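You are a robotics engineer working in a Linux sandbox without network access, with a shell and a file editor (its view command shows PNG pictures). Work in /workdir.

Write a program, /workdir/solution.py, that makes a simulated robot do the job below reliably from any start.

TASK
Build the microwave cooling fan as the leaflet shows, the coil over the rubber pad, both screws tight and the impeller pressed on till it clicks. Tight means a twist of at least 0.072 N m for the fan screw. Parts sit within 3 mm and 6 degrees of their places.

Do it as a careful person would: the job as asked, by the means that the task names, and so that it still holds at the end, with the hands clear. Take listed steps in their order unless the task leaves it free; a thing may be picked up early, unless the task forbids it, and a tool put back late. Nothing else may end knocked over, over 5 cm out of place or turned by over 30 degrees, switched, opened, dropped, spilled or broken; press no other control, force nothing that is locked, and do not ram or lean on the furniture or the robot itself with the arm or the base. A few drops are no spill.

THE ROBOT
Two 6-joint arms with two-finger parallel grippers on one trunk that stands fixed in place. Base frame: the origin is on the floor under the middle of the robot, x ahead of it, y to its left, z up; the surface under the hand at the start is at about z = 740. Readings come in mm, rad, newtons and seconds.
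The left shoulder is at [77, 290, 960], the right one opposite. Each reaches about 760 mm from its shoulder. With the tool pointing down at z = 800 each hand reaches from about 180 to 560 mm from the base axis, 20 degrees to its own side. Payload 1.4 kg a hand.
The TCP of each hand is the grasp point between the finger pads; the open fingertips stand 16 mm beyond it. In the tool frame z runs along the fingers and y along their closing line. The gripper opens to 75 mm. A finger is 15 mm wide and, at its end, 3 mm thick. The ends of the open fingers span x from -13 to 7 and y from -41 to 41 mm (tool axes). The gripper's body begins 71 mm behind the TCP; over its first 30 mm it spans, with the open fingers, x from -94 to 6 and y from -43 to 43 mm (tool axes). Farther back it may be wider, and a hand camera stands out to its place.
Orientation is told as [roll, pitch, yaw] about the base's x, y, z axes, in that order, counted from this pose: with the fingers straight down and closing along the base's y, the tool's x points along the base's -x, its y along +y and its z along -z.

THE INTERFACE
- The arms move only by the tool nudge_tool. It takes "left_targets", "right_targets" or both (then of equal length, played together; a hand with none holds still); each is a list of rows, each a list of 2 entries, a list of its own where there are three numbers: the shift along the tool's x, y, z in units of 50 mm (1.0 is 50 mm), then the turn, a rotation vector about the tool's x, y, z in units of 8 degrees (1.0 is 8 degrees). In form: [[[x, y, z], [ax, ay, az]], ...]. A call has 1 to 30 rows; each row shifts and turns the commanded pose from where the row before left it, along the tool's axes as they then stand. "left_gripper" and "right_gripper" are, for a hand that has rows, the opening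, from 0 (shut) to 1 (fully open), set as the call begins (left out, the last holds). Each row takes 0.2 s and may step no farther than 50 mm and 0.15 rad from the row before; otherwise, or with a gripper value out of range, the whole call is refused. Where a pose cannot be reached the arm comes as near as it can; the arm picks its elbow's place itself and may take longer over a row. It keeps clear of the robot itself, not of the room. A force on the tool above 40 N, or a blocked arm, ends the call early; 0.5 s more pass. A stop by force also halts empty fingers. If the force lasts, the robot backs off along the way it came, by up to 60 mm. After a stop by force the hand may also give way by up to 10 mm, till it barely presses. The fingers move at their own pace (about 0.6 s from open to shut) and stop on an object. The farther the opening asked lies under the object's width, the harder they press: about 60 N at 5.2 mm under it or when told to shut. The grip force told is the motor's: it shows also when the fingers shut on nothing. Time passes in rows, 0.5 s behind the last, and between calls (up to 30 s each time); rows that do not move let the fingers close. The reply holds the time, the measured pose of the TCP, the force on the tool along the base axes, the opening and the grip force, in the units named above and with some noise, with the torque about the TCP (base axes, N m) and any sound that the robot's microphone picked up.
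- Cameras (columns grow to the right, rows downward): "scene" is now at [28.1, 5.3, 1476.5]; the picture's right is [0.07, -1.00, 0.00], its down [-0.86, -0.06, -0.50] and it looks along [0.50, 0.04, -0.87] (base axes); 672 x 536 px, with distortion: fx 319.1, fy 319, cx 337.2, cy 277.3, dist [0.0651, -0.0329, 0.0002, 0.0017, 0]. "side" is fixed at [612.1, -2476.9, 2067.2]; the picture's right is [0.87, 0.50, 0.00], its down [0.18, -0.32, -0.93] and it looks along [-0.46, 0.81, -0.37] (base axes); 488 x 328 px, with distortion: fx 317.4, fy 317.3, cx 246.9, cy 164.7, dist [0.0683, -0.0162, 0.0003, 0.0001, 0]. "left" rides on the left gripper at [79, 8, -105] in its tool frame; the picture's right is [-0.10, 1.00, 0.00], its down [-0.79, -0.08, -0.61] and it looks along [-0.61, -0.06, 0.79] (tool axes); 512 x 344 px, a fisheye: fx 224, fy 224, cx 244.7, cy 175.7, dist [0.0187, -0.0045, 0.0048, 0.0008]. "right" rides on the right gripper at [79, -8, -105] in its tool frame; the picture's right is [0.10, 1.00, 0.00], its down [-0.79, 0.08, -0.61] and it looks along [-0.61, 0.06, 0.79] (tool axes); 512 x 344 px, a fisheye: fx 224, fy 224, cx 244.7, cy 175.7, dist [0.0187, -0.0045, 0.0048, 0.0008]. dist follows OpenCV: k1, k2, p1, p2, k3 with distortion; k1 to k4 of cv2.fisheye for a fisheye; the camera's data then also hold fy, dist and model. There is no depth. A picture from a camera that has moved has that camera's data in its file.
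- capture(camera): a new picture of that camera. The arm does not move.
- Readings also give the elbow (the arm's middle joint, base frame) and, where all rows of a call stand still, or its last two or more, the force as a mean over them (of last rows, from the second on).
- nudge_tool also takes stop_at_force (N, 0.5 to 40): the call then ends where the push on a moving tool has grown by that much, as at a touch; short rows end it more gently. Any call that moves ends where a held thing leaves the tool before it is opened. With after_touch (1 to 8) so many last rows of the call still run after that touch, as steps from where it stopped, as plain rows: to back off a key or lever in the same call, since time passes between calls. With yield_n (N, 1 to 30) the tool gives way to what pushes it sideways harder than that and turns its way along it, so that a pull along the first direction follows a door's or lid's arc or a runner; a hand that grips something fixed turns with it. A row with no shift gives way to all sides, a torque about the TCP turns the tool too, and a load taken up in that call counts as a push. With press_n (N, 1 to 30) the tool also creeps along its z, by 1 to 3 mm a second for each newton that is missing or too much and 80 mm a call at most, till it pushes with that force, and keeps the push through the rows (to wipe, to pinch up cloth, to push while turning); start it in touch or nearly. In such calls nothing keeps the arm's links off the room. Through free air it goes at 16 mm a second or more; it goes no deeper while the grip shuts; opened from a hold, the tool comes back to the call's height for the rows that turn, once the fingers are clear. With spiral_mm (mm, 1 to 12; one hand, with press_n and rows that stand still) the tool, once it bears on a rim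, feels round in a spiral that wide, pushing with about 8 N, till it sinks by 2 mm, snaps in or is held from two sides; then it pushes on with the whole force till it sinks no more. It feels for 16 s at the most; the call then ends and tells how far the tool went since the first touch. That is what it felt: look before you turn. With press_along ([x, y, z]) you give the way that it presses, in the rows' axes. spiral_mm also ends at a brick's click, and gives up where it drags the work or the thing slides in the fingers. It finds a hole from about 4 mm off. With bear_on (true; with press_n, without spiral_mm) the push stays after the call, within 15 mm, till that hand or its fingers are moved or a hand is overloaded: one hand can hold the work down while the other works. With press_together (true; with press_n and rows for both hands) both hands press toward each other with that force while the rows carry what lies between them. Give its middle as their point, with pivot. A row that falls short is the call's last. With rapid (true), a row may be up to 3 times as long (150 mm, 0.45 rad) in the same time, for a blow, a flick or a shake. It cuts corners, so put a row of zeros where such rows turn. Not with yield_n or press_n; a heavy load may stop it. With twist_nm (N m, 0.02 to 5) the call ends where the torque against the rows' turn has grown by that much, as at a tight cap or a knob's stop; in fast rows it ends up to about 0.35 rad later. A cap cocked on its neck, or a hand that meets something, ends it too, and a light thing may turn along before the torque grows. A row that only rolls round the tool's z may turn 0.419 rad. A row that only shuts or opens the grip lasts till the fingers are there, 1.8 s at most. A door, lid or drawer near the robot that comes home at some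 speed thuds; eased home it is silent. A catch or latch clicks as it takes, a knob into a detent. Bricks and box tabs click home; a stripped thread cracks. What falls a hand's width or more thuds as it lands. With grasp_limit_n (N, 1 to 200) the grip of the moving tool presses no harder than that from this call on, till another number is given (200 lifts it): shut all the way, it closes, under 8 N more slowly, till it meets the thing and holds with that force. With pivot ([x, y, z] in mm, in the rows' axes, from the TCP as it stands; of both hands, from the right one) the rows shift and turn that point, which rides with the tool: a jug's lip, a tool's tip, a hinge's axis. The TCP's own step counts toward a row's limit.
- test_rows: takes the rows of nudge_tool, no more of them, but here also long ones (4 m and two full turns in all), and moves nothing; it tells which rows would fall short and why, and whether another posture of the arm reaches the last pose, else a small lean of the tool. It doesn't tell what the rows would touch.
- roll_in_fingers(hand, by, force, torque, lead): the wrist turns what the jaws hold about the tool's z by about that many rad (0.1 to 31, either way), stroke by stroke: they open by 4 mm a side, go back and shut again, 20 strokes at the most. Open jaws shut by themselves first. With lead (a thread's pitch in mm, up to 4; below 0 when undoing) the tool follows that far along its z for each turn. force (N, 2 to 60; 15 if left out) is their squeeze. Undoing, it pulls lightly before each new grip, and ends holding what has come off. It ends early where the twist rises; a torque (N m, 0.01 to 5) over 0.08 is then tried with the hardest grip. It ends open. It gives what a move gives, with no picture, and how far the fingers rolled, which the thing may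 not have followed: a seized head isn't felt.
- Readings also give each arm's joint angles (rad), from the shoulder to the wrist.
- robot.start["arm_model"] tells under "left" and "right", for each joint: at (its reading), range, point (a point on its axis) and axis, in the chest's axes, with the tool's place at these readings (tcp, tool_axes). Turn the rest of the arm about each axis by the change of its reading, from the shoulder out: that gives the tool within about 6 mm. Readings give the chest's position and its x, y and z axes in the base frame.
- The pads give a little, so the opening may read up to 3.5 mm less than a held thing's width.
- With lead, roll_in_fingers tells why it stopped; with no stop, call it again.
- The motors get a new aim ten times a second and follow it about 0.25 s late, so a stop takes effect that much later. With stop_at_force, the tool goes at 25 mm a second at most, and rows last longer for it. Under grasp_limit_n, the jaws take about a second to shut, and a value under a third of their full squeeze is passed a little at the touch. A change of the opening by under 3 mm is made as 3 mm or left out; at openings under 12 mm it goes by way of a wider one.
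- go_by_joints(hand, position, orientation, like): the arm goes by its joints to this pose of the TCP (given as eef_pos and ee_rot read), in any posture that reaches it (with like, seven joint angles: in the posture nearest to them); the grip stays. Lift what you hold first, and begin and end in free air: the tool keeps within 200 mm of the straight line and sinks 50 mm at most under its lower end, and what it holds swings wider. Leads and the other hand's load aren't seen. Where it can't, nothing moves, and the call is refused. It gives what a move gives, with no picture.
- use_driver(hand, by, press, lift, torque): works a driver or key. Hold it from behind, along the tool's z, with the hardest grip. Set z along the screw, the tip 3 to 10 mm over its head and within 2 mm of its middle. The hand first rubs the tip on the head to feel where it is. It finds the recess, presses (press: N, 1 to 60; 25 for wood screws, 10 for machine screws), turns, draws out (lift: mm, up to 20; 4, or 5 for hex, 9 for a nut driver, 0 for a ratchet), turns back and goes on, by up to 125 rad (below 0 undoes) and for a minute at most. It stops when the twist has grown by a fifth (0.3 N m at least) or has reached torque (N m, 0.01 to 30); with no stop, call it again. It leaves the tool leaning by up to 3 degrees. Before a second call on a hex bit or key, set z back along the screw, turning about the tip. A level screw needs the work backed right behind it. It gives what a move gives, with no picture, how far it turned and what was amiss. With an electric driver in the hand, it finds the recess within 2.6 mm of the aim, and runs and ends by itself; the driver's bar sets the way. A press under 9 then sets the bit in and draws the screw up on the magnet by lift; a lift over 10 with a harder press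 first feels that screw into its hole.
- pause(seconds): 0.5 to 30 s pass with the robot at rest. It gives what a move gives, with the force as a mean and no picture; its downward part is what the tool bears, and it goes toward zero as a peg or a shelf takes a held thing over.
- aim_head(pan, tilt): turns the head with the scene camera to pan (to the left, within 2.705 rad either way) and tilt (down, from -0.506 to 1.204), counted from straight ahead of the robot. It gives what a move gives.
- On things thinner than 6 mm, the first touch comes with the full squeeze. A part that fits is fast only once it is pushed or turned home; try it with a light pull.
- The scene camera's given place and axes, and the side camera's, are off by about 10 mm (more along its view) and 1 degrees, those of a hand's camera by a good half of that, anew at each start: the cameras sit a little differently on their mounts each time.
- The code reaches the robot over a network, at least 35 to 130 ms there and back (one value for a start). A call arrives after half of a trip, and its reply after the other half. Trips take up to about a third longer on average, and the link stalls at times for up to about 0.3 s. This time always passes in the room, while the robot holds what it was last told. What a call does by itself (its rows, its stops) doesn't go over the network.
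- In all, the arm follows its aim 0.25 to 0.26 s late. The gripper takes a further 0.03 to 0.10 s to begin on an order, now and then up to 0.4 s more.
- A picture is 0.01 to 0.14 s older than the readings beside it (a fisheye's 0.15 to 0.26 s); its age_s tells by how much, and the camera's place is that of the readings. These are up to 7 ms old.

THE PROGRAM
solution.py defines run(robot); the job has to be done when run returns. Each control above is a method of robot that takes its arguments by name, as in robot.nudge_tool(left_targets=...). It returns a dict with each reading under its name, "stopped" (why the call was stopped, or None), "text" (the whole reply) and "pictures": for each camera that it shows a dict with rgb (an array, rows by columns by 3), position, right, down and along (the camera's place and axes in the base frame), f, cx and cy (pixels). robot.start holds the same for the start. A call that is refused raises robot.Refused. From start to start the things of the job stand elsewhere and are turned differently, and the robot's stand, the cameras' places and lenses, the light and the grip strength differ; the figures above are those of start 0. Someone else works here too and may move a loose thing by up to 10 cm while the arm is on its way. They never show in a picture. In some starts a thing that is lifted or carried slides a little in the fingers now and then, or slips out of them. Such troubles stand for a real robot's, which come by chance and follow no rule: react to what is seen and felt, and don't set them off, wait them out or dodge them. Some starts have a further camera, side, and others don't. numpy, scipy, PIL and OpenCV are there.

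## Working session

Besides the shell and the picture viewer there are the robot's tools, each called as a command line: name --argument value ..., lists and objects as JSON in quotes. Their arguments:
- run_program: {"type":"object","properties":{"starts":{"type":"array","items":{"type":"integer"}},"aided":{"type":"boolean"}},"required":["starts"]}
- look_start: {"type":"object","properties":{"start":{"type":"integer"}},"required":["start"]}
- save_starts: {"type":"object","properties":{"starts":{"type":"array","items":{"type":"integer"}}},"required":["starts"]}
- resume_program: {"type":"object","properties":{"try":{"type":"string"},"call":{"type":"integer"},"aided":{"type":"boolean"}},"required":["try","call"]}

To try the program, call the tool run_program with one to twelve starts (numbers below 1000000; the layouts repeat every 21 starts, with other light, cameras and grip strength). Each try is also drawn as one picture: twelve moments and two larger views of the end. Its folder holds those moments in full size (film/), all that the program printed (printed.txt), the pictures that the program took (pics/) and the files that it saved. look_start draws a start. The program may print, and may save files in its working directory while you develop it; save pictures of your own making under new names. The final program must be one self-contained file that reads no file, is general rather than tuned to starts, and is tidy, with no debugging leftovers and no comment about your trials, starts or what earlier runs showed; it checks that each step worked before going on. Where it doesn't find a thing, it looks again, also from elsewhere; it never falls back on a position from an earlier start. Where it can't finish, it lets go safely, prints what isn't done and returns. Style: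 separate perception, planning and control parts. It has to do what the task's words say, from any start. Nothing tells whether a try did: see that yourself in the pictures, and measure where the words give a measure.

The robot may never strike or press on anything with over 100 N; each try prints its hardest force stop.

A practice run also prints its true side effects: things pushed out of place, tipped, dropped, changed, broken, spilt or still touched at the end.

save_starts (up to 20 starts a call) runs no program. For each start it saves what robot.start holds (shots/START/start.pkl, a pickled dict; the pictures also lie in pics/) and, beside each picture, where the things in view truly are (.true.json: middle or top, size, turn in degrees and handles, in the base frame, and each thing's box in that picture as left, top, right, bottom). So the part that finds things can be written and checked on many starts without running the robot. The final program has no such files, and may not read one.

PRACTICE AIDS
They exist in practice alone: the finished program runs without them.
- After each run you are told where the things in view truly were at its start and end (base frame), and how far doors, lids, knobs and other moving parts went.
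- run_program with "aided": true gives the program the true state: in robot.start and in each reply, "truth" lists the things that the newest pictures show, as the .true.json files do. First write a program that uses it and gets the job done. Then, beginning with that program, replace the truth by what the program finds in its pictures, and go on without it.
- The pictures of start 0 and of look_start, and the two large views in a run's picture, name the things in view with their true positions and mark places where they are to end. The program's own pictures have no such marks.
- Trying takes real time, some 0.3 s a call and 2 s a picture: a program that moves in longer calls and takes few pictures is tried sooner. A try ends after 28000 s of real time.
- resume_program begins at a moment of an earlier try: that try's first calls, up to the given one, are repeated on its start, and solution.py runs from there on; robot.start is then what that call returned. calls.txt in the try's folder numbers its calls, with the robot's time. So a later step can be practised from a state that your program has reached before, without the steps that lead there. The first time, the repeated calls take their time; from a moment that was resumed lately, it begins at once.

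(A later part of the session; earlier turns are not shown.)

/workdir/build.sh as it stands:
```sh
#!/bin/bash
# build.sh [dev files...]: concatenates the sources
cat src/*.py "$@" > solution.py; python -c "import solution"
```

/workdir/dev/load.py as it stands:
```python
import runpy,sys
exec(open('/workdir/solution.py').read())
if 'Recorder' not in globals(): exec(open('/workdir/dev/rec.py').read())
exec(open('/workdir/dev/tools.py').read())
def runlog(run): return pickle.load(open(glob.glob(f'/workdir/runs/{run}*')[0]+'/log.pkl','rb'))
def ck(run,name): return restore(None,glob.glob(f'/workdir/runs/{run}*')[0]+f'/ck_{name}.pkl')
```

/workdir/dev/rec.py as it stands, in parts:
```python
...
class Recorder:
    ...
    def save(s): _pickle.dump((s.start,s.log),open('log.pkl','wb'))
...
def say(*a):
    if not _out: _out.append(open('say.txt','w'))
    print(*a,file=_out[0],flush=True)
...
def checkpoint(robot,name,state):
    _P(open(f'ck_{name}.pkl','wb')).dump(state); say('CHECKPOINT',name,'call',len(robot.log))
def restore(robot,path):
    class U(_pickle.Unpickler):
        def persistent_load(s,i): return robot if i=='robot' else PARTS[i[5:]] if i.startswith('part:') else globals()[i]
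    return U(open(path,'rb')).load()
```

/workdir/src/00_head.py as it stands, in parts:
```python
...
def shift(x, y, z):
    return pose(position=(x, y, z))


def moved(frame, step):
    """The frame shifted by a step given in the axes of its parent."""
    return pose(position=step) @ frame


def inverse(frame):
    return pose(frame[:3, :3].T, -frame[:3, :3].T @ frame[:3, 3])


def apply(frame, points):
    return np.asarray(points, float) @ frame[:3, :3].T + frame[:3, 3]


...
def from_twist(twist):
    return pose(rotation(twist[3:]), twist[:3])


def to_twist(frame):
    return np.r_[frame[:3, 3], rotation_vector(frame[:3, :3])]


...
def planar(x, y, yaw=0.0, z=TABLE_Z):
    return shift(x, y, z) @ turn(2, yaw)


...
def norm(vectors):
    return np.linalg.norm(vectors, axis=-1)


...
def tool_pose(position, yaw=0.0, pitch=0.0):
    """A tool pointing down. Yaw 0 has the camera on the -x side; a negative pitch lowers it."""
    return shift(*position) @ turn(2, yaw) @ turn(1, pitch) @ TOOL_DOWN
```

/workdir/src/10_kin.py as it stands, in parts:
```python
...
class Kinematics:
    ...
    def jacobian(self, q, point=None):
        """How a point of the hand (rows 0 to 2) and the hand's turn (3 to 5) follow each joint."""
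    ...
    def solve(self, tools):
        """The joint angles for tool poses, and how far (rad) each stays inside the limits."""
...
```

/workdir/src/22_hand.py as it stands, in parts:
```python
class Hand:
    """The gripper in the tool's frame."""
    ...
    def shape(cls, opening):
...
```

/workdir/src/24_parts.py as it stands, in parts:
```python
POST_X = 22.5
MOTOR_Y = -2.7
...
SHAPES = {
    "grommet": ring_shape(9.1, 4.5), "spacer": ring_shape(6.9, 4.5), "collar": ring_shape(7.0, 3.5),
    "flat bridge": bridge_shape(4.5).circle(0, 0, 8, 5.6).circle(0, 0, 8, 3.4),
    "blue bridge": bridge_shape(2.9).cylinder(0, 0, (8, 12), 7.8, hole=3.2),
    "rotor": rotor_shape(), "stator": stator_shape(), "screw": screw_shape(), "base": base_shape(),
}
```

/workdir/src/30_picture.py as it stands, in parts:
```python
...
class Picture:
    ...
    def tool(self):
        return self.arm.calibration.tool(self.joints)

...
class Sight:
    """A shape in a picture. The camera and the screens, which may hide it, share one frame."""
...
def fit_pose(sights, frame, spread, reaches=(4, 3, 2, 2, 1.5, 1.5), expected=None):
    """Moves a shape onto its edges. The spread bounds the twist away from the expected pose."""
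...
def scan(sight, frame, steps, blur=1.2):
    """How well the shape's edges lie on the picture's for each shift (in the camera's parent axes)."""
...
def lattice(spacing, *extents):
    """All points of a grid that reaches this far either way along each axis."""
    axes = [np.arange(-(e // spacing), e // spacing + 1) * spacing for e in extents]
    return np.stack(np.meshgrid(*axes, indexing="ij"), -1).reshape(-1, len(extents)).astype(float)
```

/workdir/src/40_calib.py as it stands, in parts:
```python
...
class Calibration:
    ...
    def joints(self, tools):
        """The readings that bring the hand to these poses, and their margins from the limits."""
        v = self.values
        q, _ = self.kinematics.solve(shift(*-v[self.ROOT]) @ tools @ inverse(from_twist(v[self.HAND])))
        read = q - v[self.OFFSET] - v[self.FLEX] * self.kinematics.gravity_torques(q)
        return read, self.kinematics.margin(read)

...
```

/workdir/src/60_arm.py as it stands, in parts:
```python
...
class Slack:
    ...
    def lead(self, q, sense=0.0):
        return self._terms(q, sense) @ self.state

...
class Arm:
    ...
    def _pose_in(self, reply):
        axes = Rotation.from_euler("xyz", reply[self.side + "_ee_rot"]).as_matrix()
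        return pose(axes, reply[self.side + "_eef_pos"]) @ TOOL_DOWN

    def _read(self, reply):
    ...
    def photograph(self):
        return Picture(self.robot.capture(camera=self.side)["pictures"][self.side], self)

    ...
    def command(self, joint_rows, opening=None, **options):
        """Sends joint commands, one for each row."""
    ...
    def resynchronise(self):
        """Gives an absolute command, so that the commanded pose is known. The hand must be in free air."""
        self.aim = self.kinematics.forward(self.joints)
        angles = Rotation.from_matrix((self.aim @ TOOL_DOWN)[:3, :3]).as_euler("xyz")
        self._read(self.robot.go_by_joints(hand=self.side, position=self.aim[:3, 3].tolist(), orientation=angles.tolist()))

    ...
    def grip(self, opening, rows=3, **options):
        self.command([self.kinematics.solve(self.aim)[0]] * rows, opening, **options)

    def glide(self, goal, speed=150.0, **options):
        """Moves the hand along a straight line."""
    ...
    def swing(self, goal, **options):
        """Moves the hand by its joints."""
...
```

View /workdir/v/a.png

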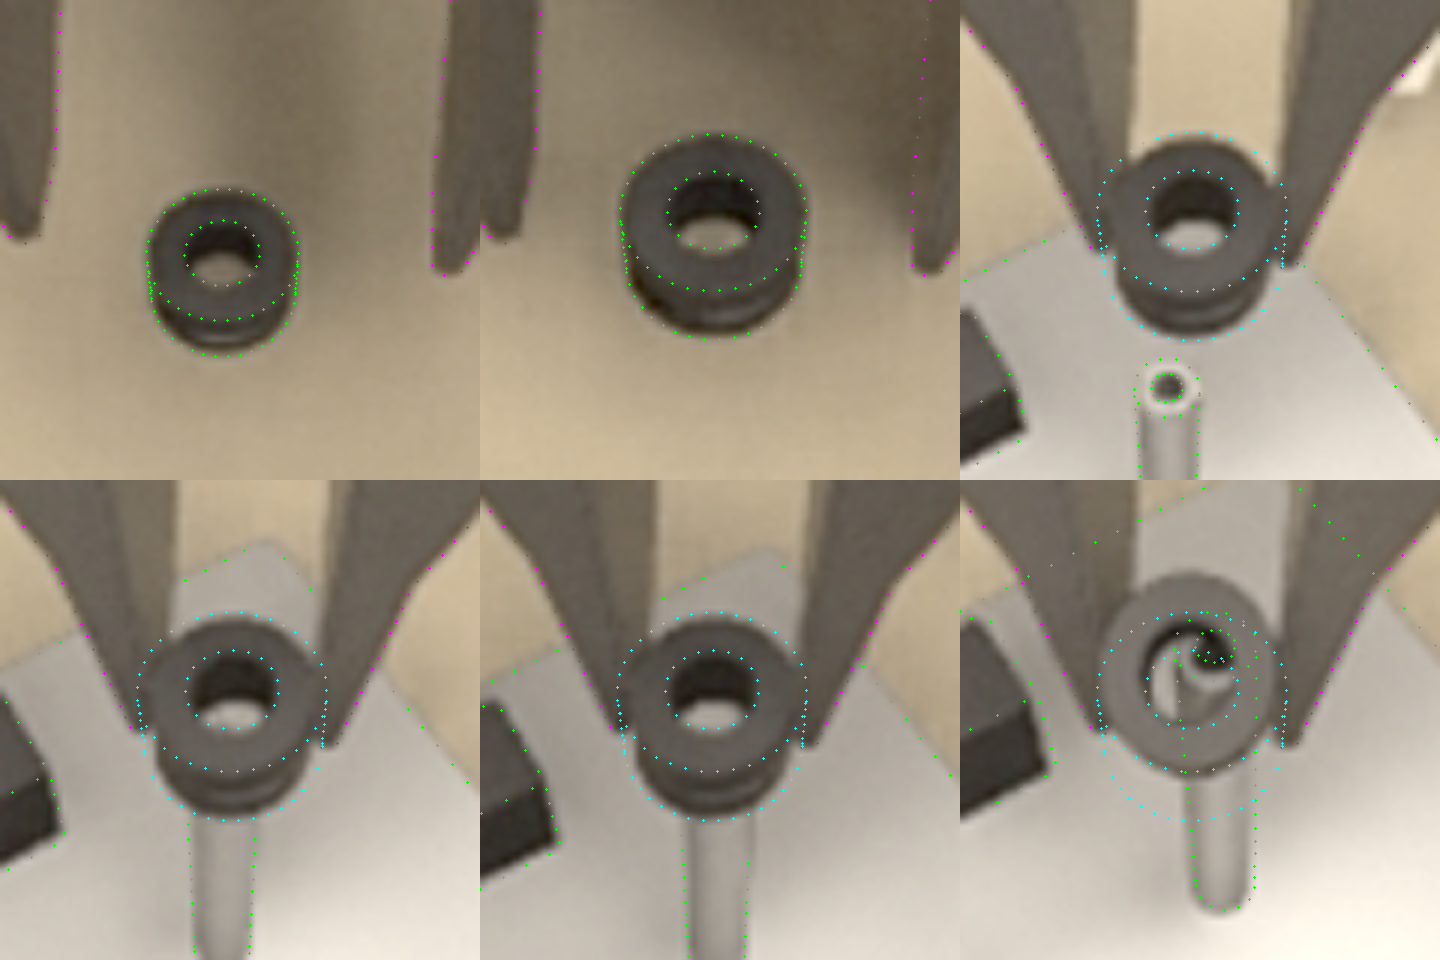

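```bash
cd /workdir && cat > dev/xp.py <<'EOF'
def brief(r): return [l for l in r['text'].split('\n') if not l.startswith(('left','right','chest','head','t:'))]
def truly(robot,name,near=None):
    L=[t for t in robot.truth if t['name']==name]
    if near is not None: L.sort(key=lambda t:norm(np.array(t['centre'][:2])-near[:2])); L=L[:1]
    return [(t['centre'],t['yaw'],t.get('tilt')) for t in L]
OUT=[]
def see(a,sh,G,spread,wide=10,tag=''):
    p=a.photograph(); s=Sight(p,sh,p.camera,[(Hand.shape(round(p.opening)),p.tool)]); st=lattice(1.,wide,wide,0); f=fit_pose([s],moved(G,st[scan(s,G,st).argmax()]),spread); OUT.append((s,f.frame))
    say(' see',tag,'q %.2f'%f.quality,f.frame[:3,3],'in tool',(inverse(p.tool)@f.frame)[:3,3],'tool',p.tool[:3,3]); return f.frame
def see_base(a,B,screens=[]):
    p=a.photograph(); s=Sight(p,SHAPES['base'],p.camera,[(Hand.shape(round(p.opening)),p.tool)]+[(sh,p.tool@H) for sh,H in screens]); f=fit_pose([s],B,[5,5,5,.02,.02,.02],(6,4,3,2,2,1.5)); OUT.append((s,f.frame))
    say(' base q %.2f'%f.quality,to_twist(inverse(B)@f.frame)*[1,1,1,1e3,1e3,1e3]); return f.frame
def bearing(a,p): return np.arctan2(*(p[:2]-a.kinematics.root[:2])[::-1])
def jointmove(a,steps,n=3,extra=None):
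    """moves only the joints with non-zero steps"""
    q=a.joints; s=np.sign(steps); mid=q+a.slack.lead(q); e=0 if extra is None else extra
    a.command([q+a.slack.lead(q,s*.8)]+[q+steps*k+a.slack.lead(q,s)+e for k in np.linspace(0,1,n+1)[1:]]+[q+steps+a.slack.lead(q,s)+e])
def aimq(a,tip,target):
    q=a.joints.copy()
    for _ in range(3):
        P=apply(a.calibration.tool(q),tip); J=a.kinematics.jacobian(q,P)[:3][:,[1,3,4]]; q[[1,3,4]]+=np.linalg.solve(J,target-P)
    return q
BIAS=np.zeros(6)
def trim(a,tip,target,tol=.3,tries=6):
    log=[]
    for i in range(tries+1):
        g=aimq(a,tip,target); q=a.joints; d=g-q; d[1]=0; lever=norm(a.kinematics.jacobian(q,target)[:3].T); bad=np.abs(d)*lever>tol; log.append((d*lever)[3:5])
        if not bad.any() or i==tries: break
        g=np.where(bad,g,q); back=q+bad*(d-.014); s=bad*1.
        r=[back+a.slack.lead(q,-s)]*2+[back+a.slack.lead(q,s)]+[g-bad*k+a.slack.lead(q,s)+BIAS*bad for k in(.007,.002,0,0)]+[g+a.slack.lead(q)]
        a.command(r); BIAS[bad]+=.7*(g-a.joints)[bad]
    say('  trim',' '.join('(%.1f %.1f)'%tuple(l) for l in log),'bias',BIAS[3:5]*1e3)
def peck(a,tip,target,over=8):
    q=a.joints; d=np.zeros(6); d[1]=aimq(a,tip,target)[1]-q[1]+over/abs(a.kinematics.jacobian(q,target)[2,1]); jointmove(a,d,5)
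    return apply(a.tool,tip)-target
def unpeck(a,q):
    d=np.zeros(6); d[1]=q[1]-a.joints[1]; jointmove(a,d,3)
def pick_ring(a,sh,G,yaw,force,opening=40,pitch=0):
    def grasp(G,dz): return moved(tool_pose(G[:3,3],yaw,pitch),(0,0,dz))@shift(0,0,-16)
    a.swing(grasp(G,110),opening=opening); a.glide(grasp(G,30)); G=see(a,sh,G,[9,9,2,.001,.001,.001])
    a.glide(grasp(G,10),speed=60); tip=np.array([0,0,16.]); trim(a,tip,G[:3,3]+[0,0,2],.8,2); say(' touch',peck(a,tip,G[:3,3]+[0,0,2],6))
    G=see(a,sh,G,[9,9,2,.001,.001,.001],4); a.grip(0,5,grasp_limit_n=force); H=inverse(a.tool)@G
    a.glide(moved(a.tool,(0,0,100))); say(' held',a.opening,a.squeeze); G=see(a,sh,a.tool@H,[3,3,3,.001,.001,.001],2); return inverse(a.tool)@G
EOF
cat > dev/e7.py <<'EOF'
def run(robot):
    robot=Recorder(robot)
    try:
        arms,B=restore(robot,'/workdir/runs/012_start1/ck_cal.pkl'); a=arms['right']; sh=SHAPES['spacer']
        G=planar(362,-174); H=pick_ring(a,sh,G,bearing(a,G[:3,3])-1.0,200); tip=H[:3,3]
        post=apply(B,[POST_X,MOTOR_Y,72]); yaw=bearing(a,post)-1.2
        def over(post,dz):
            T=tool_pose([0,0,0],yaw); return moved(T,post+[0,0,dz]-apply(T,tip))
        a.swing(over(post,30)); a.glide(over(post,6),speed=60); B1=see_base(a,B,[(sh,H)]); post=apply(B1,[POST_X,MOTOR_Y,72]); q0=a.joints
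        checkpoint(robot,'over',(arms,B,H,post))
        for off in [(0,0),(1,0),(0,1),(-1,0),(0,-1),(1,1),(-1,1),(-1,-1),(1,-1),(2,0),(0,2),(-2,0),(0,-2)]:
            trim(a,tip,post+[*off,0]); e=peck(a,tip,post,7); say('PECK',off,e,'F',a.reply['right_ft_force']); 
            if abs(off[0])+abs(off[1])<2: see_base(a,B1,[(sh,H)])
            unpeck(a,q0)
            if apply(a.tool,tip)[2]<post[2]+3: say('  stuck',apply(a.tool,tip)-post); a.glide(over(post,6),speed=30)
        say(truly(robot,'fan base')); see(a,sh,a.tool@H,[3,3,3,.1,.1,.001],1)
        for off in[(2,0),(-1,2),(0,-3)]:
            trim(a,tip,post+[*off,0],.5,2); peck(a,tip,post,0)
            r=robot.nudge_tool(right_targets=[[[0,0,0],[0,0,0]]]*5,press_n=8,spiral_mm=4); a.aim=a._pose_in(r); a._read(r); say('SPIRAL',off,r['t'],brief(r),apply(a.tool,tip)-post)
            a.glide(moved(a.tool,(0,0,post[2]+12-apply(a.tool,tip)[2])),speed=40,free=False); a.resynchronise(); a.glide(over(post,6),speed=60); see(a,sh,a.tool@H,[3,3,3,.1,.1,.001],1); say(truly(robot,'fan base'))
    finally:
        robot.save(); checkpoint(robot,'out',OUT)
EOF
./build.sh dev/rec.py dev/xp.py dev/e7.py
```

```text
(no output)
```

resume_program --try "012_start1" --call 44 --aided true

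```text
start 1: the program ran to its end; ended at 380 s after 129 calls; force stops 0; side effects: fm spacer00 is still touched; picture: runs/014_start1/film.png
truly, at the start (base frame, mm): fan base middle [462.0, -37.0, 776.0], turned -91.0 degrees; rubber grommet middle [271.0, -81.0, 745.0], turned -16.0 degrees; brass spacer middle [360.0, -179.0, 745.0], turned -62.0 degrees; brass spacer middle [370.0, 218.0, 745.0], turned 91.0 degrees; rubber grommet middle [249.0, -10.0, 745.0], turned -174.0 degrees; brass spacer middle [370.0, 108.0, 745.0], turned 52.0 degrees; brass spacer middle [272.0, 249.0, 745.0], turned 45.0 degrees; flat bearing bridge middle [350.0, 290.0, 744.0], turned -164.0 degrees; fan rotor middle [305.0, 163.0, 781.0], turned 53.0 degrees; fan stator middle [338.0, -3.0, 754.0], turned 166.0 degrees; blue bearing bridge middle [231.0, 125.0, 746.0], turned -88.0 degrees; thrust collar middle [333.0, -88.0, 745.0], turned -10.0 degrees; fan impeller middle [523.0, -188.0, 753.0], turned 81.0 degrees; fan screw middle [369.0, -134.0, 744.0], turned -176.0 degrees; fan screw middle [428.0, -185.0, 744.0], turned 96.0 degrees; stator rest middle [446.0, 260.0, 745.0], turned -90.0 degrees
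truly, at the end (base frame, mm): fan base middle [462.0, -37.0, 776.0], turned -91.0 degrees; rubber grommet middle [271.0, -81.0, 745.0], turned -16.0 degrees; brass spacer middle [454.0, -58.0, 826.0], turned -66.0 degrees; brass spacer middle [370.0, 218.0, 745.0], turned 91.0 degrees; rubber grommet middle [249.0, -10.0, 745.0], turned -174.0 degrees; brass spacer middle [370.0, 108.0, 745.0], turned 52.0 degrees; brass spacer middle [272.0, 249.0, 745.0], turned 45.0 degrees; flat bearing bridge middle [350.0, 290.0, 744.0], turned -164.0 degrees; fan rotor middle [305.0, 163.0, 781.0], turned 53.0 degrees; fan stator middle [338.0, -3.0, 754.0], turned 166.0 degrees; blue bearing bridge middle [231.0, 125.0, 746.0], turned -88.0 degrees; thrust collar middle [333.0, -88.0, 745.0], turned -10.0 degrees; fan impeller middle [523.0, -188.0, 753.0], turned 81.0 degrees; fan screw middle [369.0, -134.0, 744.0], turned -176.0 degrees; fan screw middle [428.0, -185.0, 744.0], turned 96.0 degrees; fan screw block middle [392.0, -250.0, 748.0], turned -90.0 degrees
```

```bash
cd /workdir; cat $(ls -d runs/* | tail -1)/say.txt
```

```text
 see  q 0.79 [ 362.59 -175.07  738.79] in tool [-2.38 -0.77 47.43] tool [ 361.25 -173.12  786.22]
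  trim (-7.6 -0.7) (0.3 -0.7) bias [0.22 0.  ]
 touch [ 0.75 -1.04  0.13]
 see  q 0.66 [ 363.18 -175.16  737.88] in tool [ 0.67  0.67 19.04] tool [ 363.27 -176.16  756.92]
 held 12.2 58.0
 see  q 0.38 [ 367.47 -174.5   836.6 ] in tool [-1.12  1.39 19.36] tool [ 365.77 -175.1   855.96]
 base q 0.78 [-0.49  0.04  0.32 -2.57  5.41  0.1 ]
CHECKPOINT over call 13
  trim (-0.4 -1.0) (-0.5 0.8) (-0.5 -0.6) (-0.8 0.2) (0.3 0.2) bias [-3.7   0.88]
PECK (0, 0) [-0.06  0.32 -1.51] F [-2.7, -0.8, 3.8]
 base q 0.78 [-0.15 -0.31  0.19 -1.61 -0.79  0.61]
  stuck [1.33 0.87 2.4 ]
  trim (-5.1 0.8) (1.2 0.1) (-0.0 0.0) bias [-0.77  1.35]
PECK (1, 0) [ 0.77 -0.07 -1.5 ] F [-3.2, -1.8, 3.8]
 base q 0.77 [-0.41 -0.08  0.16 -1.28  1.06  1.28]
  trim (0.9 -1.5) (0.3 -0.3) (1.1 -0.2) (-0.1 -0.1) bias [-3.9   0.31]
PECK (0, 1) [-0.29  0.73 -1.4 ] F [-1.2, -1.2, 3.1]
 base q 0.79 [-0.57 -0.38  0.3  -0.02  0.07  1.01]
  trim (2.1 0.3) (1.7 0.2) (0.7 0.3) (-0.6 0.3) (-0.9 0.2) (0.2 0.4) (0.3 0.8) bias [2.63 1.58]
PECK (-1, 0) [-2.07  0.26 -1.66] F [-4.9, -3.0, 3.7]
 base q 0.79 [-1.19 -0.67  0.05  0.23  0.03  2.29]
  stuck [-1.65  0.5  -0.73]
  trim (-0.6 1.2) (0.4 1.2) (-0.9 -0.7) (0.8 -0.7) (0.8 -0.4) (-2.3 0.3) (1.4 0.3) bias [0.64 0.68]
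PECK (0, -1) [ 0.46 -0.44 -1.57] F [-6.1, -2.7, 4.5]
 base q 0.79 [-0.62 -0.61  0.11  0.88 -0.81  1.73]
  trim (-0.7 -1.5) (0.1 0.5) (0.2 -0.5) (0.3 -0.3) bias [1.33 0.08]
PECK (1, 1) [ 0.75  0.61 -1.7 ] F [-4.7, -2.7, 3.6]
  trim (2.1 -1.3) (-0.1 -0.6) (-1.0 0.4) (-0.2 0.1) bias [ 3.57 -0.32]
PECK (-1, 1) [-2.34  0.26 -1.64] F [-6.7, -3.5, 3.6]
  trim (0.2 1.8) (0.2 0.1) bias [ 3.57 -0.3 ]
PECK (-1, -1) [-1.59 -1.22 -1.28] F [-5.4, -2.1, 4.5]
  trim (-1.9 1.0) (-1.5 0.3) (1.0 0.2) (0.8 -0.0) (-1.3 0.0) (-1.6 0.0) (-0.7 -0.2) bias [7.88 1.75]
PECK (1, -1) [-0.11 -1.66 -1.59] F [-3.2, -1.5, 4.5]
  stuck [ 0.   -1.68 -1.52]
  trim (-4.2 0.5) (-3.7 -0.0) (0.6 -0.1) (0.7 -0.2) (-1.4 -0.1) (0.2 -0.1) bias [-1.31  2.23]
PECK (2, 0) [ 2.06 -0.16 -2.85] F [-2.3, -0.8, 2.2]
  stuck [ 2.63 -0.07  2.23]
  trim (-2.5 -3.1) (0.3 -0.5) (0.7 0.4) (-0.3 0.3) (-1.4 -0.9) (0.2 -0.3) bias [ 6.87 -1.67]
PECK (0, 2) [-0.16  1.78 -1.66] F [-4.7, -2.0, 5.0]
  stuck [-0.26  1.74 -1.51]
  trim (0.9 -2.0) (-1.5 0.2) (-1.6 0.5) (-0.7 0.5) (-1.4 0.1) (0.4 0.1) (0.5 0.1) bias [-0.48  0.45]
PECK (-2, 0) [-4.79 -1.36 -1.22] F [-3.6, -0.8, 4.4]
  stuck [-4.27 -1.11 -1.13]
  trim (-2.0 1.0) (-1.5 0.2) (-1.3 0.2) (1.4 0.2) (0.5 0.3) (0.2 0.2) bias [-2.52  1.53]
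PECK (0, -2) [-0.42 -1.88 -1.31] F [-1.3, -0.8, 4.4]
[([462.0, -37.0, 776.0], -91.0, 0)]
 see  q 0.66 [460.79 -56.46 814.28] in tool [-0.16  0.48 20.88] tool [460.31 -56.7  835.16]
  trim (-2.5 -0.8) (0.0 -0.2) bias [1.43 1.3 ]
SPIRAL (2, 0) 313.2 ['the right tool went since the first touch: [2.2, -0.1, -59.1]', 'stopped in row 5 (right hand): it sank and bears again, or is held from two sides; the commanded pose is now the measured one'] [  2.63   0.42 -61.03]
 see  q 0.70 [458.23 -56.31 815.41] in tool [-0.35  0.26 20.68] tool [457.89 -56.27 836.09]
[([462.0, -37.0, 776.0], -91.0, 0)]
  trim (-3.2 -2.4) (-1.2 -0.4) (-0.1 -0.4) bias [-1.16 -1.6 ]
SPIRAL (-1, 2) 344.6 ['the right tool went since the first touch: [0.1, 0.6, 0.0]'] [-3.01  3.42 -3.22]
 see  q 0.45 [460.36 -52.71 820.14] in tool [-0.47  2.66 19.  ] tool [458.41 -54.59 839.14]
[([462.0, -37.0, 776.0], -91.0, 0)]
  trim (-1.1 4.2) (-1.1 0.5) (0.2 0.5) bias [-1.89  0.28]
SPIRAL (0, -3) 374.3 ['the right tool went since the first touch: [0.9, 0.2, -0.8]'] [ 0.5  -4.42 -3.7 ]
 see  q 0.64 [457.35 -54.59 818.34] in tool [-0.11  0.2  20.28] tool [457.19 -54.73 838.63]
[([462.0, -37.0, 776.0], -91.0, 0)]
CHECKPOINT out call 129
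```

```bash
cd /workdir && cat > t.py <<'EOF'
exec(open('dev/load.py').read())
arms,B,H,post=ck('014','over'); a=arms['right']; st,log=runlog('014')
q=a.joints
print('lead+',a.slack.lead(q,np.ones(6))*1e3,'lead-',a.slack.lead(q,-np.ones(6))*1e3, q)
print(a.kinematics.jacobian(q,post)[:3].round(0))
n=0
for name,k,r in log[13:]:
    if name!='nudge_tool': continue
    if 'press_n' in k: break
    C=[]
    for s,t in k['right_targets']:
        a.aim=a.aim@from_twist(np.r_[np.array(s)*50,np.array(t)*np.radians(8)]); C.append(a.kinematics.solve(a.aim)[0])
    q0=a.joints; a._read(r); d=(a.joints-q0)*1e3
    if abs(C[-1][1]-a.joints[1])>.015 and n<26: n+=1; print(len(C),'moved',d.round(0),'lead',((C[-1]-a.joints)*1e3).round(0),'tip',(apply(a.tool,H[:3,3])-post).round(1))
EOF
python t.py
```

```text
lead+ [14.61 27.71 20.52 23.96 21.76 21.24] lead- [-12.97 -43.83 -16.22 -24.77 -22.45 -19.02] [0.45 0.97 0.98 1.21 1.55 1.08]
[[-245. -133. -268. -237.   81.   32.]
 [ 401.  -64. -128. -113. -170.   33.]
 [   0. -447. -229.   20.  -48.   -0.]]
7 moved [ 0. 17.  1. -2. -0.  1.] lead [ 1. 40.  1.  1. -0.  0.] tip [-0.1  0.3 -1.5]
5 moved [-0. -8. -1.  0. -0. -0.] lead [  1. -52.   3.  -1.   0.   1.] tip [1.3 0.9 2.4]
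7 moved [ 0. 10. -0. -1.  0.  0.] lead [ 1. 40.  2.  0. -1.  1.] tip [ 0.8 -0.1 -1.5]
5 moved [ -0. -10.   1.  -2.  -0.   0.] lead [  1. -41.   2.   1.  -0.   1.] tip [2.3 0.6 3. ]
7 moved [ 0. 15.  2. -2. -0. -0.] lead [ 1. 41.  0.  2. -0.  1.] tip [-0.3  0.7 -1.4]
5 moved [ -0. -16.  -1.  -1.   0.   0.] lead [  1. -41.   3.   1.  -0.   1.] tip [2.3 1.9 5.9]
7 moved [-0. 16.  3.  0. -1.  0.] lead [ 1. 40. -1. -0.  0.  1.] tip [-2.1  0.3 -1.7]
5 moved [ 0. -2. -1.  0.  0.  0.] lead [  1. -52.   3.  -1.  -0.   1.] tip [-1.6  0.5 -0.7]
7 moved [ 0. 17.  2. -1.  0.  0.] lead [ 1. 41.  0.  1. -0.  1.] tip [ 0.5 -0.4 -1.6]
5 moved [ -1. -19.   0.  -0.  -0.  -0.] lead [  2. -42.   2.  -0.  -0.   1.] tip [3.1 0.4 7.1]
7 moved [ 0. 19.  1. -0. -0.  0.] lead [ 1. 40.  1. -0. -0.  1.] tip [ 0.8  0.6 -1.7]
5 moved [ -0. -19.  -1.  -0.   0.   0.] lead [  1. -42.   3.  -0.  -0.   1.] tip [3.5 1.8 7.3]
7 moved [ 0. 17.  2.  1.  1. -0.] lead [ 1. 40. -0. -2. -1.  1.] tip [-2.3  0.3 -1.6]
5 moved [ -0. -18.  -1.  -0.   0.  -0.] lead [  1. -39.   3.  -0.  -0.   1.] tip [0.1 1.4 6.6]
7 moved [-0. 17.  1.  1. -0.  0.] lead [ 1. 41.  1. -1. -0.  1.] tip [-1.6 -1.2 -1.3]
5 moved [ -0. -14.   0.  -1.  -0.  -0.] lead [  1. -41.   2.   0.  -0.   1.] tip [ 0.3 -0.3  5. ]
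7 moved [ 0.  1.  2. -2.  0.  0.] lead [ 1. 42. -0.  1. -0.  1.] tip [-0.1 -1.7 -1.6]
5 moved [-0. -0. -0. -0. -0. -0.] lead [ 1. 30.  2. -0. -0.  1.] tip [ 0.  -1.7 -1.5]
7 moved [-0. 10.  1. -3.  0.  0.] lead [ 1. 38. -0.  4. -0.  1.] tip [ 2.1 -0.2 -2.8]
5 moved [ -0. -15.   8.  -2.  -0.  -0.] lead [  1. -38.  -7.   3.  -0.   1.] tip [ 2.6 -0.1  2.2]
7 moved [ 0.  9. -1.  0. -1. -0.] lead [ 1. 39. -0.  2.  0.  1.] tip [-0.2  1.8 -1.7]
5 moved [-0. -1.  1. -0. -1. -0.] lead [  1. -44.  -2.   2.   0.   1.] tip [-0.3  1.7 -1.5]
7 moved [-0.  6. 19. -3.  0. -0.] lead [  1.  50. -20.   6.  -0.   1.] tip [-4.8 -1.4 -1.2]
5 moved [ 0.  1. -3.  0.  0.  0.] lead [  1. -45.   2.   2.  -0.   1.] tip [-4.3 -1.1 -1.1]
7 moved [ 0. 18.  2. -1. -0.  0.] lead [ 1. 42. -4.  4.  0.  1.] tip [-0.4 -1.9 -1.3]
5 moved [ -0. -10.  -1.   0.  -0.   0.] lead [  1. -42.  -1.   2.   0.   1.] tip [ 1.2 -1.2  3.6]
```

```bash
cd /workdir && python - <<'EOF'
s=open('dev/rec.py').read()
s=s[:s.index('import os as _os')]+'''import os as _os
def claim():
    """index of this process among the parallel runs of one build"""
    for i in range(99):
        try: _os.mkdir(f'/workdir/claims/{i}'); return i
        except FileExistsError: pass
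'''
open('dev/rec.py','w').write(s)
s=open('dev/e8.py').read()
s=s.replace("default_rng(start_no())","default_rng()")
s=s[:s.index("        {22:")]+'''        k=claim(); say('EXPERIMENT',k)
        [lambda:x_land(robot),lambda:x_base(robot),lambda:x_ring(robot,'spacer','hook'),lambda:x_ring(robot,'spacer','peck'),lambda:x_ring(robot,'grommet','peck'),lambda:x_ring(robot,'grommet','hook')][k]()
    finally:
        robot.save(); checkpoint(robot,'out',OUT)
'''
open('dev/e8.py','w').write(s)
EOF
cat > build.sh <<'EOF'
#!/bin/bash
# build.sh [dev files...]: concatenates the sources
rm -rf claims; mkdir claims
cat src/*.py "$@" > solution.py; python -c "import solution"
EOF
./build.sh dev/rec.py dev/xp.py dev/e8.py
```

```text
(no output)
```

run_program --starts '[22,43,64,85,106,127]' --aided true

```text
start 22: the program ran to its end; ended at 65 s after 33 calls; force stops 0; side effects: none; picture: runs/015_start22/film.png
truly, at the start (base frame, mm): fan base middle [462.0, -37.0, 776.0], turned -91.0 degrees; rubber grommet middle [271.0, -81.0, 745.0], turned -16.0 degrees; brass spacer middle [360.0, -179.0, 745.0], turned -62.0 degrees; brass spacer middle [370.0, 218.0, 745.0], turned 91.0 degrees; rubber grommet middle [249.0, -10.0, 745.0], turned -174.0 degrees; brass spacer middle [370.0, 108.0, 745.0], turned 52.0 degrees; brass spacer middle [272.0, 249.0, 745.0], turned 45.0 degrees; flat bearing bridge middle [350.0, 290.0, 744.0], turned -164.0 degrees; fan rotor middle [305.0, 163.0, 781.0], turned 53.0 degrees; fan stator middle [338.0, -3.0, 754.0], turned 166.0 degrees; blue bearing bridge middle [231.0, 125.0, 746.0], turned -88.0 degrees; thrust collar middle [333.0, -88.0, 745.0], turned -10.0 degrees; fan impeller middle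 [523.0, -188.0, 753.0], turned 81.0 degrees; fan screw middle [369.0, -134.0, 744.0], turned -176.0 degrees; fan screw middle [428.0, -185.0, 744.0], turned 96.0 degrees; stator rest middle [446.0, 260.0, 745.0], turned -90.0 degrees
truly, at the end (base frame, mm): fan base middle [450.0, -45.0, 776.0], turned -97.0 degrees; rubber grommet middle [271.0, -81.0, 745.0], turned -16.0 degrees; brass spacer middle [360.0, -179.0, 745.0], turned -62.0 degrees; brass spacer middle [370.0, 218.0, 745.0], turned 91.0 degrees; rubber grommet middle [249.0, -10.0, 745.0], turned -174.0 degrees; brass spacer middle [370.0, 108.0, 745.0], turned 52.0 degrees; brass spacer middle [272.0, 249.0, 745.0], turned 45.0 degrees; flat bearing bridge middle [350.0, 290.0, 744.0], turned -164.0 degrees; fan rotor middle [305.0, 163.0, 781.0], turned 53.0 degrees; fan stator middle [338.0, -3.0, 754.0], turned 166.0 degrees; blue bearing bridge middle [231.0, 125.0, 746.0], turned -88.0 degrees; thrust collar middle [333.0, -88.0, 745.0], turned -10.0 degrees; fan impeller middle [523.0, -188.0, 753.0], turned 81.0 degrees; fan screw middle [369.0, -134.0, 744.0], turned -176.0 degrees; fan screw middle [428.0, -185.0, 744.0], turned 96.0 degrees; rotor block middle [502.0, 140.0, 749.0], turned -90.0 degrees

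start 43: the program ran to its end; ended at 224 s after 124 calls; force stops 0; side effects: none; picture: runs/015_start43/film.png
truly, at the start (base frame, mm): fan base middle [462.0, -37.0, 776.0], turned -91.0 degrees; rubber grommet middle [271.0, -81.0, 745.0], turned -16.0 degrees; brass spacer middle [360.0, -179.0, 745.0], turned -62.0 degrees; brass spacer middle [370.0, 218.0, 745.0], turned 91.0 degrees; rubber grommet middle [249.0, -10.0, 745.0], turned -174.0 degrees; brass spacer middle [370.0, 108.0, 745.0], turned 52.0 degrees; brass spacer middle [272.0, 250.0, 745.0], turned 45.0 degrees; flat bearing bridge middle [350.0, 290.0, 744.0], turned -164.0 degrees; fan rotor middle [304.0, 163.0, 781.0], turned 53.0 degrees; fan stator middle [338.0, -3.0, 754.0], turned 166.0 degrees; blue bearing bridge middle [231.0, 125.0, 746.0], turned -88.0 degrees; thrust collar middle [333.0, -87.0, 745.0], turned -10.0 degrees; fan impeller middle [523.0, -187.0, 753.0], turned 81.0 degrees; fan screw middle [369.0, -133.0, 744.0], turned -176.0 degrees; fan screw block middle [392.0, -250.0, 748.0], turned -90.0 degrees; stator rest middle [446.0, 260.0, 745.0], turned -90.0 degrees
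truly, at the end (base frame, mm): fan base middle [462.0, -37.0, 776.0], turned -91.0 degrees; rubber grommet middle [309.0, -148.0, 745.0], turned -31.0 degrees; brass spacer middle [360.0, -179.0, 745.0], turned -62.0 degrees; brass spacer middle [370.0, 218.0, 745.0], turned 91.0 degrees; rubber grommet middle [249.0, -10.0, 745.0], turned -174.0 degrees; brass spacer middle [370.0, 108.0, 745.0], turned 52.0 degrees; brass spacer middle [272.0, 250.0, 745.0], turned 45.0 degrees; flat bearing bridge middle [350.0, 290.0, 744.0], turned -164.0 degrees; fan rotor middle [304.0, 163.0, 781.0], turned 53.0 degrees; fan stator middle [338.0, -3.0, 754.0], turned 166.0 degrees; blue bearing bridge middle [231.0, 125.0, 746.0], turned -88.0 degrees; thrust collar middle [333.0, -87.0, 745.0], turned -10.0 degrees; fan impeller middle [523.0, -187.0, 753.0], turned 81.0 degrees; fan screw middle [369.0, -133.0, 744.0], turned -176.0 degrees; fan screw middle [428.0, -184.0, 744.0], turned 96.0 degrees; rotor block middle [502.0, 140.0, 749.0], turned -90.0 degrees

start 64: the program ran to its end; ended at 180 s after 112 calls; force stops 0; side effects: fm spacer00 is still touched; picture: runs/015_start64/film.png
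truly, at the start (base frame, mm): fan base middle [462.0, -37.0, 776.0], turned -91.0 degrees; rubber grommet middle [271.0, -81.0, 745.0], turned -16.0 degrees; brass spacer middle [360.0, -179.0, 745.0], turned -62.0 degrees; brass spacer middle [370.0, 218.0, 745.0], turned 91.0 degrees; rubber grommet middle [249.0, -10.0, 745.0], turned -174.0 degrees; brass spacer middle [370.0, 108.0, 745.0], turned 52.0 degrees; brass spacer middle [272.0, 249.0, 745.0], turned 45.0 degrees; flat bearing bridge middle [350.0, 290.0, 744.0], turned -164.0 degrees; fan rotor middle [305.0, 163.0, 781.0], turned 53.0 degrees; fan stator middle [338.0, -3.0, 754.0], turned 166.0 degrees; blue bearing bridge middle [231.0, 125.0, 746.0], turned -88.0 degrees; thrust collar middle [333.0, -88.0, 745.0], turned -10.0 degrees; fan impeller middle [523.0, -188.0, 753.0], turned 81.0 degrees; fan screw middle [369.0, -134.0, 744.0], turned -176.0 degrees; fan screw middle [428.0, -185.0, 744.0], turned 96.0 degrees; fan screw block middle [392.0, -250.0, 748.0], turned -90.0 degrees
truly, at the end (base frame, mm): fan base middle [462.0, -37.0, 776.0], turned -91.0 degrees; rubber grommet middle [271.0, -81.0, 745.0], turned -16.0 degrees; brass spacer middle [458.0, -60.0, 836.0], turned -72.0 degrees; brass spacer middle [370.0, 218.0, 745.0], turned 91.0 degrees; rubber grommet middle [249.0, -10.0, 745.0], turned -174.0 degrees; brass spacer middle [370.0, 108.0, 745.0], turned 52.0 degrees; brass spacer middle [272.0, 249.0, 745.0], turned 45.0 degrees; flat bearing bridge middle [350.0, 290.0, 744.0], turned -164.0 degrees; fan rotor middle [305.0, 163.0, 781.0], turned 53.0 degrees; fan stator middle [338.0, -3.0, 754.0], turned 166.0 degrees; blue bearing bridge middle [231.0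, 125.0, 746.0], turned -88.0 degrees; thrust collar middle [333.0, -88.0, 745.0], turned -10.0 degrees; fan impeller middle [523.0, -188.0, 753.0], turned 81.0 degrees; fan screw middle [369.0, -134.0, 744.0], turned -176.0 degrees; fan screw middle [428.0, -185.0, 744.0], turned 96.0 degrees; fan screw block middle [392.0, -250.0, 748.0], turned -90.0 degrees

start 85: the program ran to its end; ended at 193 s after 116 calls; force stops 0; side effects: none; picture: runs/015_start85/film.png
truly, at the start (base frame, mm): fan base middle [462.0, -37.0, 776.0], turned -91.0 degrees; rubber grommet middle [271.0, -81.0, 745.0], turned -16.0 degrees; brass spacer middle [360.0, -179.0, 745.0], turned -62.0 degrees; brass spacer middle [370.0, 218.0, 745.0], turned 91.0 degrees; rubber grommet middle [249.0, -10.0, 745.0], turned -174.0 degrees; brass spacer middle [370.0, 108.0, 745.0], turned 52.0 degrees; brass spacer middle [272.0, 249.0, 745.0], turned 45.0 degrees; flat bearing bridge middle [350.0, 290.0, 744.0], turned -164.0 degrees; fan rotor middle [305.0, 163.0, 781.0], turned 53.0 degrees; fan stator middle [338.0, -3.0, 754.0], turned 166.0 degrees; blue bearing bridge middle [231.0, 125.0, 746.0], turned -88.0 degrees; thrust collar middle [333.0, -88.0, 745.0], turned -10.0 degrees; fan impeller middle [523.0, -188.0, 753.0], turned 81.0 degrees; fan screw middle [369.0, -134.0, 744.0], turned -176.0 degrees; fan screw middle [428.0, -185.0, 744.0], turned 96.0 degrees; stator rest middle [446.0, 260.0, 745.0], turned -90.0 degrees
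truly, at the end (base frame, mm): fan base middle [462.0, -37.0, 776.0], turned -91.0 degrees; rubber grommet middle [271.0, -81.0, 745.0], turned -16.0 degrees; brass spacer middle [360.0, -179.0, 745.0], turned -62.0 degrees; brass spacer middle [370.0, 218.0, 745.0], turned 91.0 degrees; rubber grommet middle [249.0, -10.0, 745.0], turned -174.0 degrees; brass spacer middle [370.0, 108.0, 745.0], turned 52.0 degrees; brass spacer middle [272.0, 249.0, 745.0], turned 45.0 degrees; flat bearing bridge middle [350.0, 290.0, 744.0], turned -164.0 degrees; fan rotor middle [305.0, 163.0, 781.0], turned 53.0 degrees; fan stator middle [338.0, -3.0, 754.0], turned 166.0 degrees; blue bearing bridge middle [231.0, 125.0, 746.0], turned -88.0 degrees; thrust collar middle [333.0, -88.0, 745.0], turned -10.0 degrees; fan impeller middle [523.0, -188.0, 753.0], turned 81.0 degrees; fan screw middle [369.0, -134.0, 744.0], turned -176.0 degrees; fan screw middle [428.0, -185.0, 744.0], turned 96.0 degrees; fan screw block middle [392.0, -250.0, 748.0], turned -90.0 degrees

start 106: the program ran to its end; ended at 222 s after 118 calls; force stops 0; side effects: none; picture: runs/015_start106/film.png
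truly, at the start (base frame, mm): fan base middle [462.0, -37.0, 776.0], turned -91.0 degrees; rubber grommet middle [271.0, -81.0, 745.0], turned -16.0 degrees; brass spacer middle [360.0, -179.0, 745.0], turned -62.0 degrees; brass spacer middle [370.0, 218.0, 745.0], turned 91.0 degrees; rubber grommet middle [249.0, -10.0, 745.0], turned -174.0 degrees; brass spacer middle [370.0, 108.0, 745.0], turned 52.0 degrees; brass spacer middle [272.0, 249.0, 745.0], turned 45.0 degrees; flat bearing bridge middle [350.0, 290.0, 744.0], turned -164.0 degrees; fan rotor middle [305.0, 163.0, 781.0], turned 53.0 degrees; fan stator middle [338.0, -3.0, 754.0], turned 166.0 degrees; blue bearing bridge middle [231.0, 125.0, 746.0], turned -88.0 degrees; thrust collar middle [333.0, -88.0, 745.0], turned -10.0 degrees; fan impeller middle [523.0, -188.0, 753.0], turned 81.0 degrees; fan screw middle [369.0, -134.0, 744.0], turned -176.0 degrees; fan screw block middle [392.0, -250.0, 748.0], turned -90.0 degrees; stator rest middle [446.0, 260.0, 745.0], turned -90.0 degrees
truly, at the end (base frame, mm): fan base middle [462.0, -37.0, 776.0], turned -91.0 degrees; rubber grommet middle [272.0, -72.0, 745.0], turned -21.0 degrees; brass spacer middle [360.0, -179.0, 745.0], turned -62.0 degrees; brass spacer middle [370.0, 218.0, 745.0], turned 91.0 degrees; rubber grommet middle [249.0, -10.0, 745.0], turned -174.0 degrees; brass spacer middle [370.0, 108.0, 745.0], turned 52.0 degrees; brass spacer middle [272.0, 249.0, 745.0], turned 45.0 degrees; flat bearing bridge middle [350.0, 290.0, 744.0], turned -164.0 degrees; fan rotor middle [305.0, 163.0, 781.0], turned 53.0 degrees; fan stator middle [338.0, -3.0, 754.0], turned 166.0 degrees; blue bearing bridge middle [231.0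, 125.0, 746.0], turned -88.0 degrees; thrust collar middle [333.0, -88.0, 745.0], turned -10.0 degrees; fan impeller middle [523.0, -188.0, 753.0], turned 81.0 degrees; fan screw middle [369.0, -134.0, 744.0], turned -176.0 degrees; fan screw middle [428.0, -185.0, 744.0], turned 96.0 degrees; fan screw block middle [392.0, -250.0, 748.0], turned -90.0 degrees

start 127: the program ran to its end; ended at 221 s after 121 calls; force stops 0; side effects: fm spacer00 is still touched; picture: runs/015_start127/film.png
truly, at the start (base frame, mm): fan base middle [462.0, -37.0, 776.0], turned -91.0 degrees; rubber grommet middle [271.0, -81.0, 745.0], turned -16.0 degrees; brass spacer middle [360.0, -179.0, 745.0], turned -62.0 degrees; brass spacer middle [370.0, 218.0, 745.0], turned 91.0 degrees; rubber grommet middle [249.0, -10.0, 745.0], turned -174.0 degrees; brass spacer middle [370.0, 108.0, 745.0], turned 52.0 degrees; brass spacer middle [272.0, 249.0, 745.0], turned 45.0 degrees; flat bearing bridge middle [350.0, 290.0, 744.0], turned -164.0 degrees; fan rotor middle [305.0, 163.0, 781.0], turned 53.0 degrees; fan stator middle [338.0, -3.0, 754.0], turned 166.0 degrees; blue bearing bridge middle [231.0, 125.0, 746.0], turned -88.0 degrees; thrust collar middle [333.0, -88.0, 745.0], turned -10.0 degrees; fan impeller middle [523.0, -188.0, 753.0], turned 81.0 degrees; fan screw middle [369.0, -134.0, 744.0], turned -176.0 degrees; fan screw middle [428.0, -185.0, 744.0], turned 96.0 degrees; fan screw block middle [392.0, -250.0, 748.0], turned -90.0 degrees
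truly, at the end (base frame, mm): fan base middle [462.0, -37.0, 776.0], turned -91.0 degrees; rubber grommet middle [271.0, -81.0, 745.0], turned -16.0 degrees; brass spacer middle [457.0, -61.0, 837.0], turned -72.0 degrees; brass spacer middle [370.0, 218.0, 745.0], turned 91.0 degrees; rubber grommet middle [249.0, -10.0, 745.0], turned -174.0 degrees; brass spacer middle [370.0, 108.0, 745.0], turned 52.0 degrees; brass spacer middle [272.0, 249.0, 745.0], turned 45.0 degrees; flat bearing bridge middle [350.0, 290.0, 744.0], turned -164.0 degrees; fan rotor middle [305.0, 163.0, 781.0], turned 53.0 degrees; fan stator middle [338.0, -3.0, 754.0], turned 166.0 degrees; blue bearing bridge middle [231.0, 125.0, 746.0], turned -88.0 degrees; thrust collar middle [333.0, -88.0, 745.0], turned -10.0 degrees; fan impeller middle [523.0, -188.0, 753.0], turned 81.0 degrees; fan screw middle [369.0, -134.0, 744.0], turned -176.0 degrees; fan screw middle [428.0, -185.0, 744.0], turned 96.0 degrees; fan screw block middle [392.0, -250.0, 748.0], turned -90.0 degrees
```

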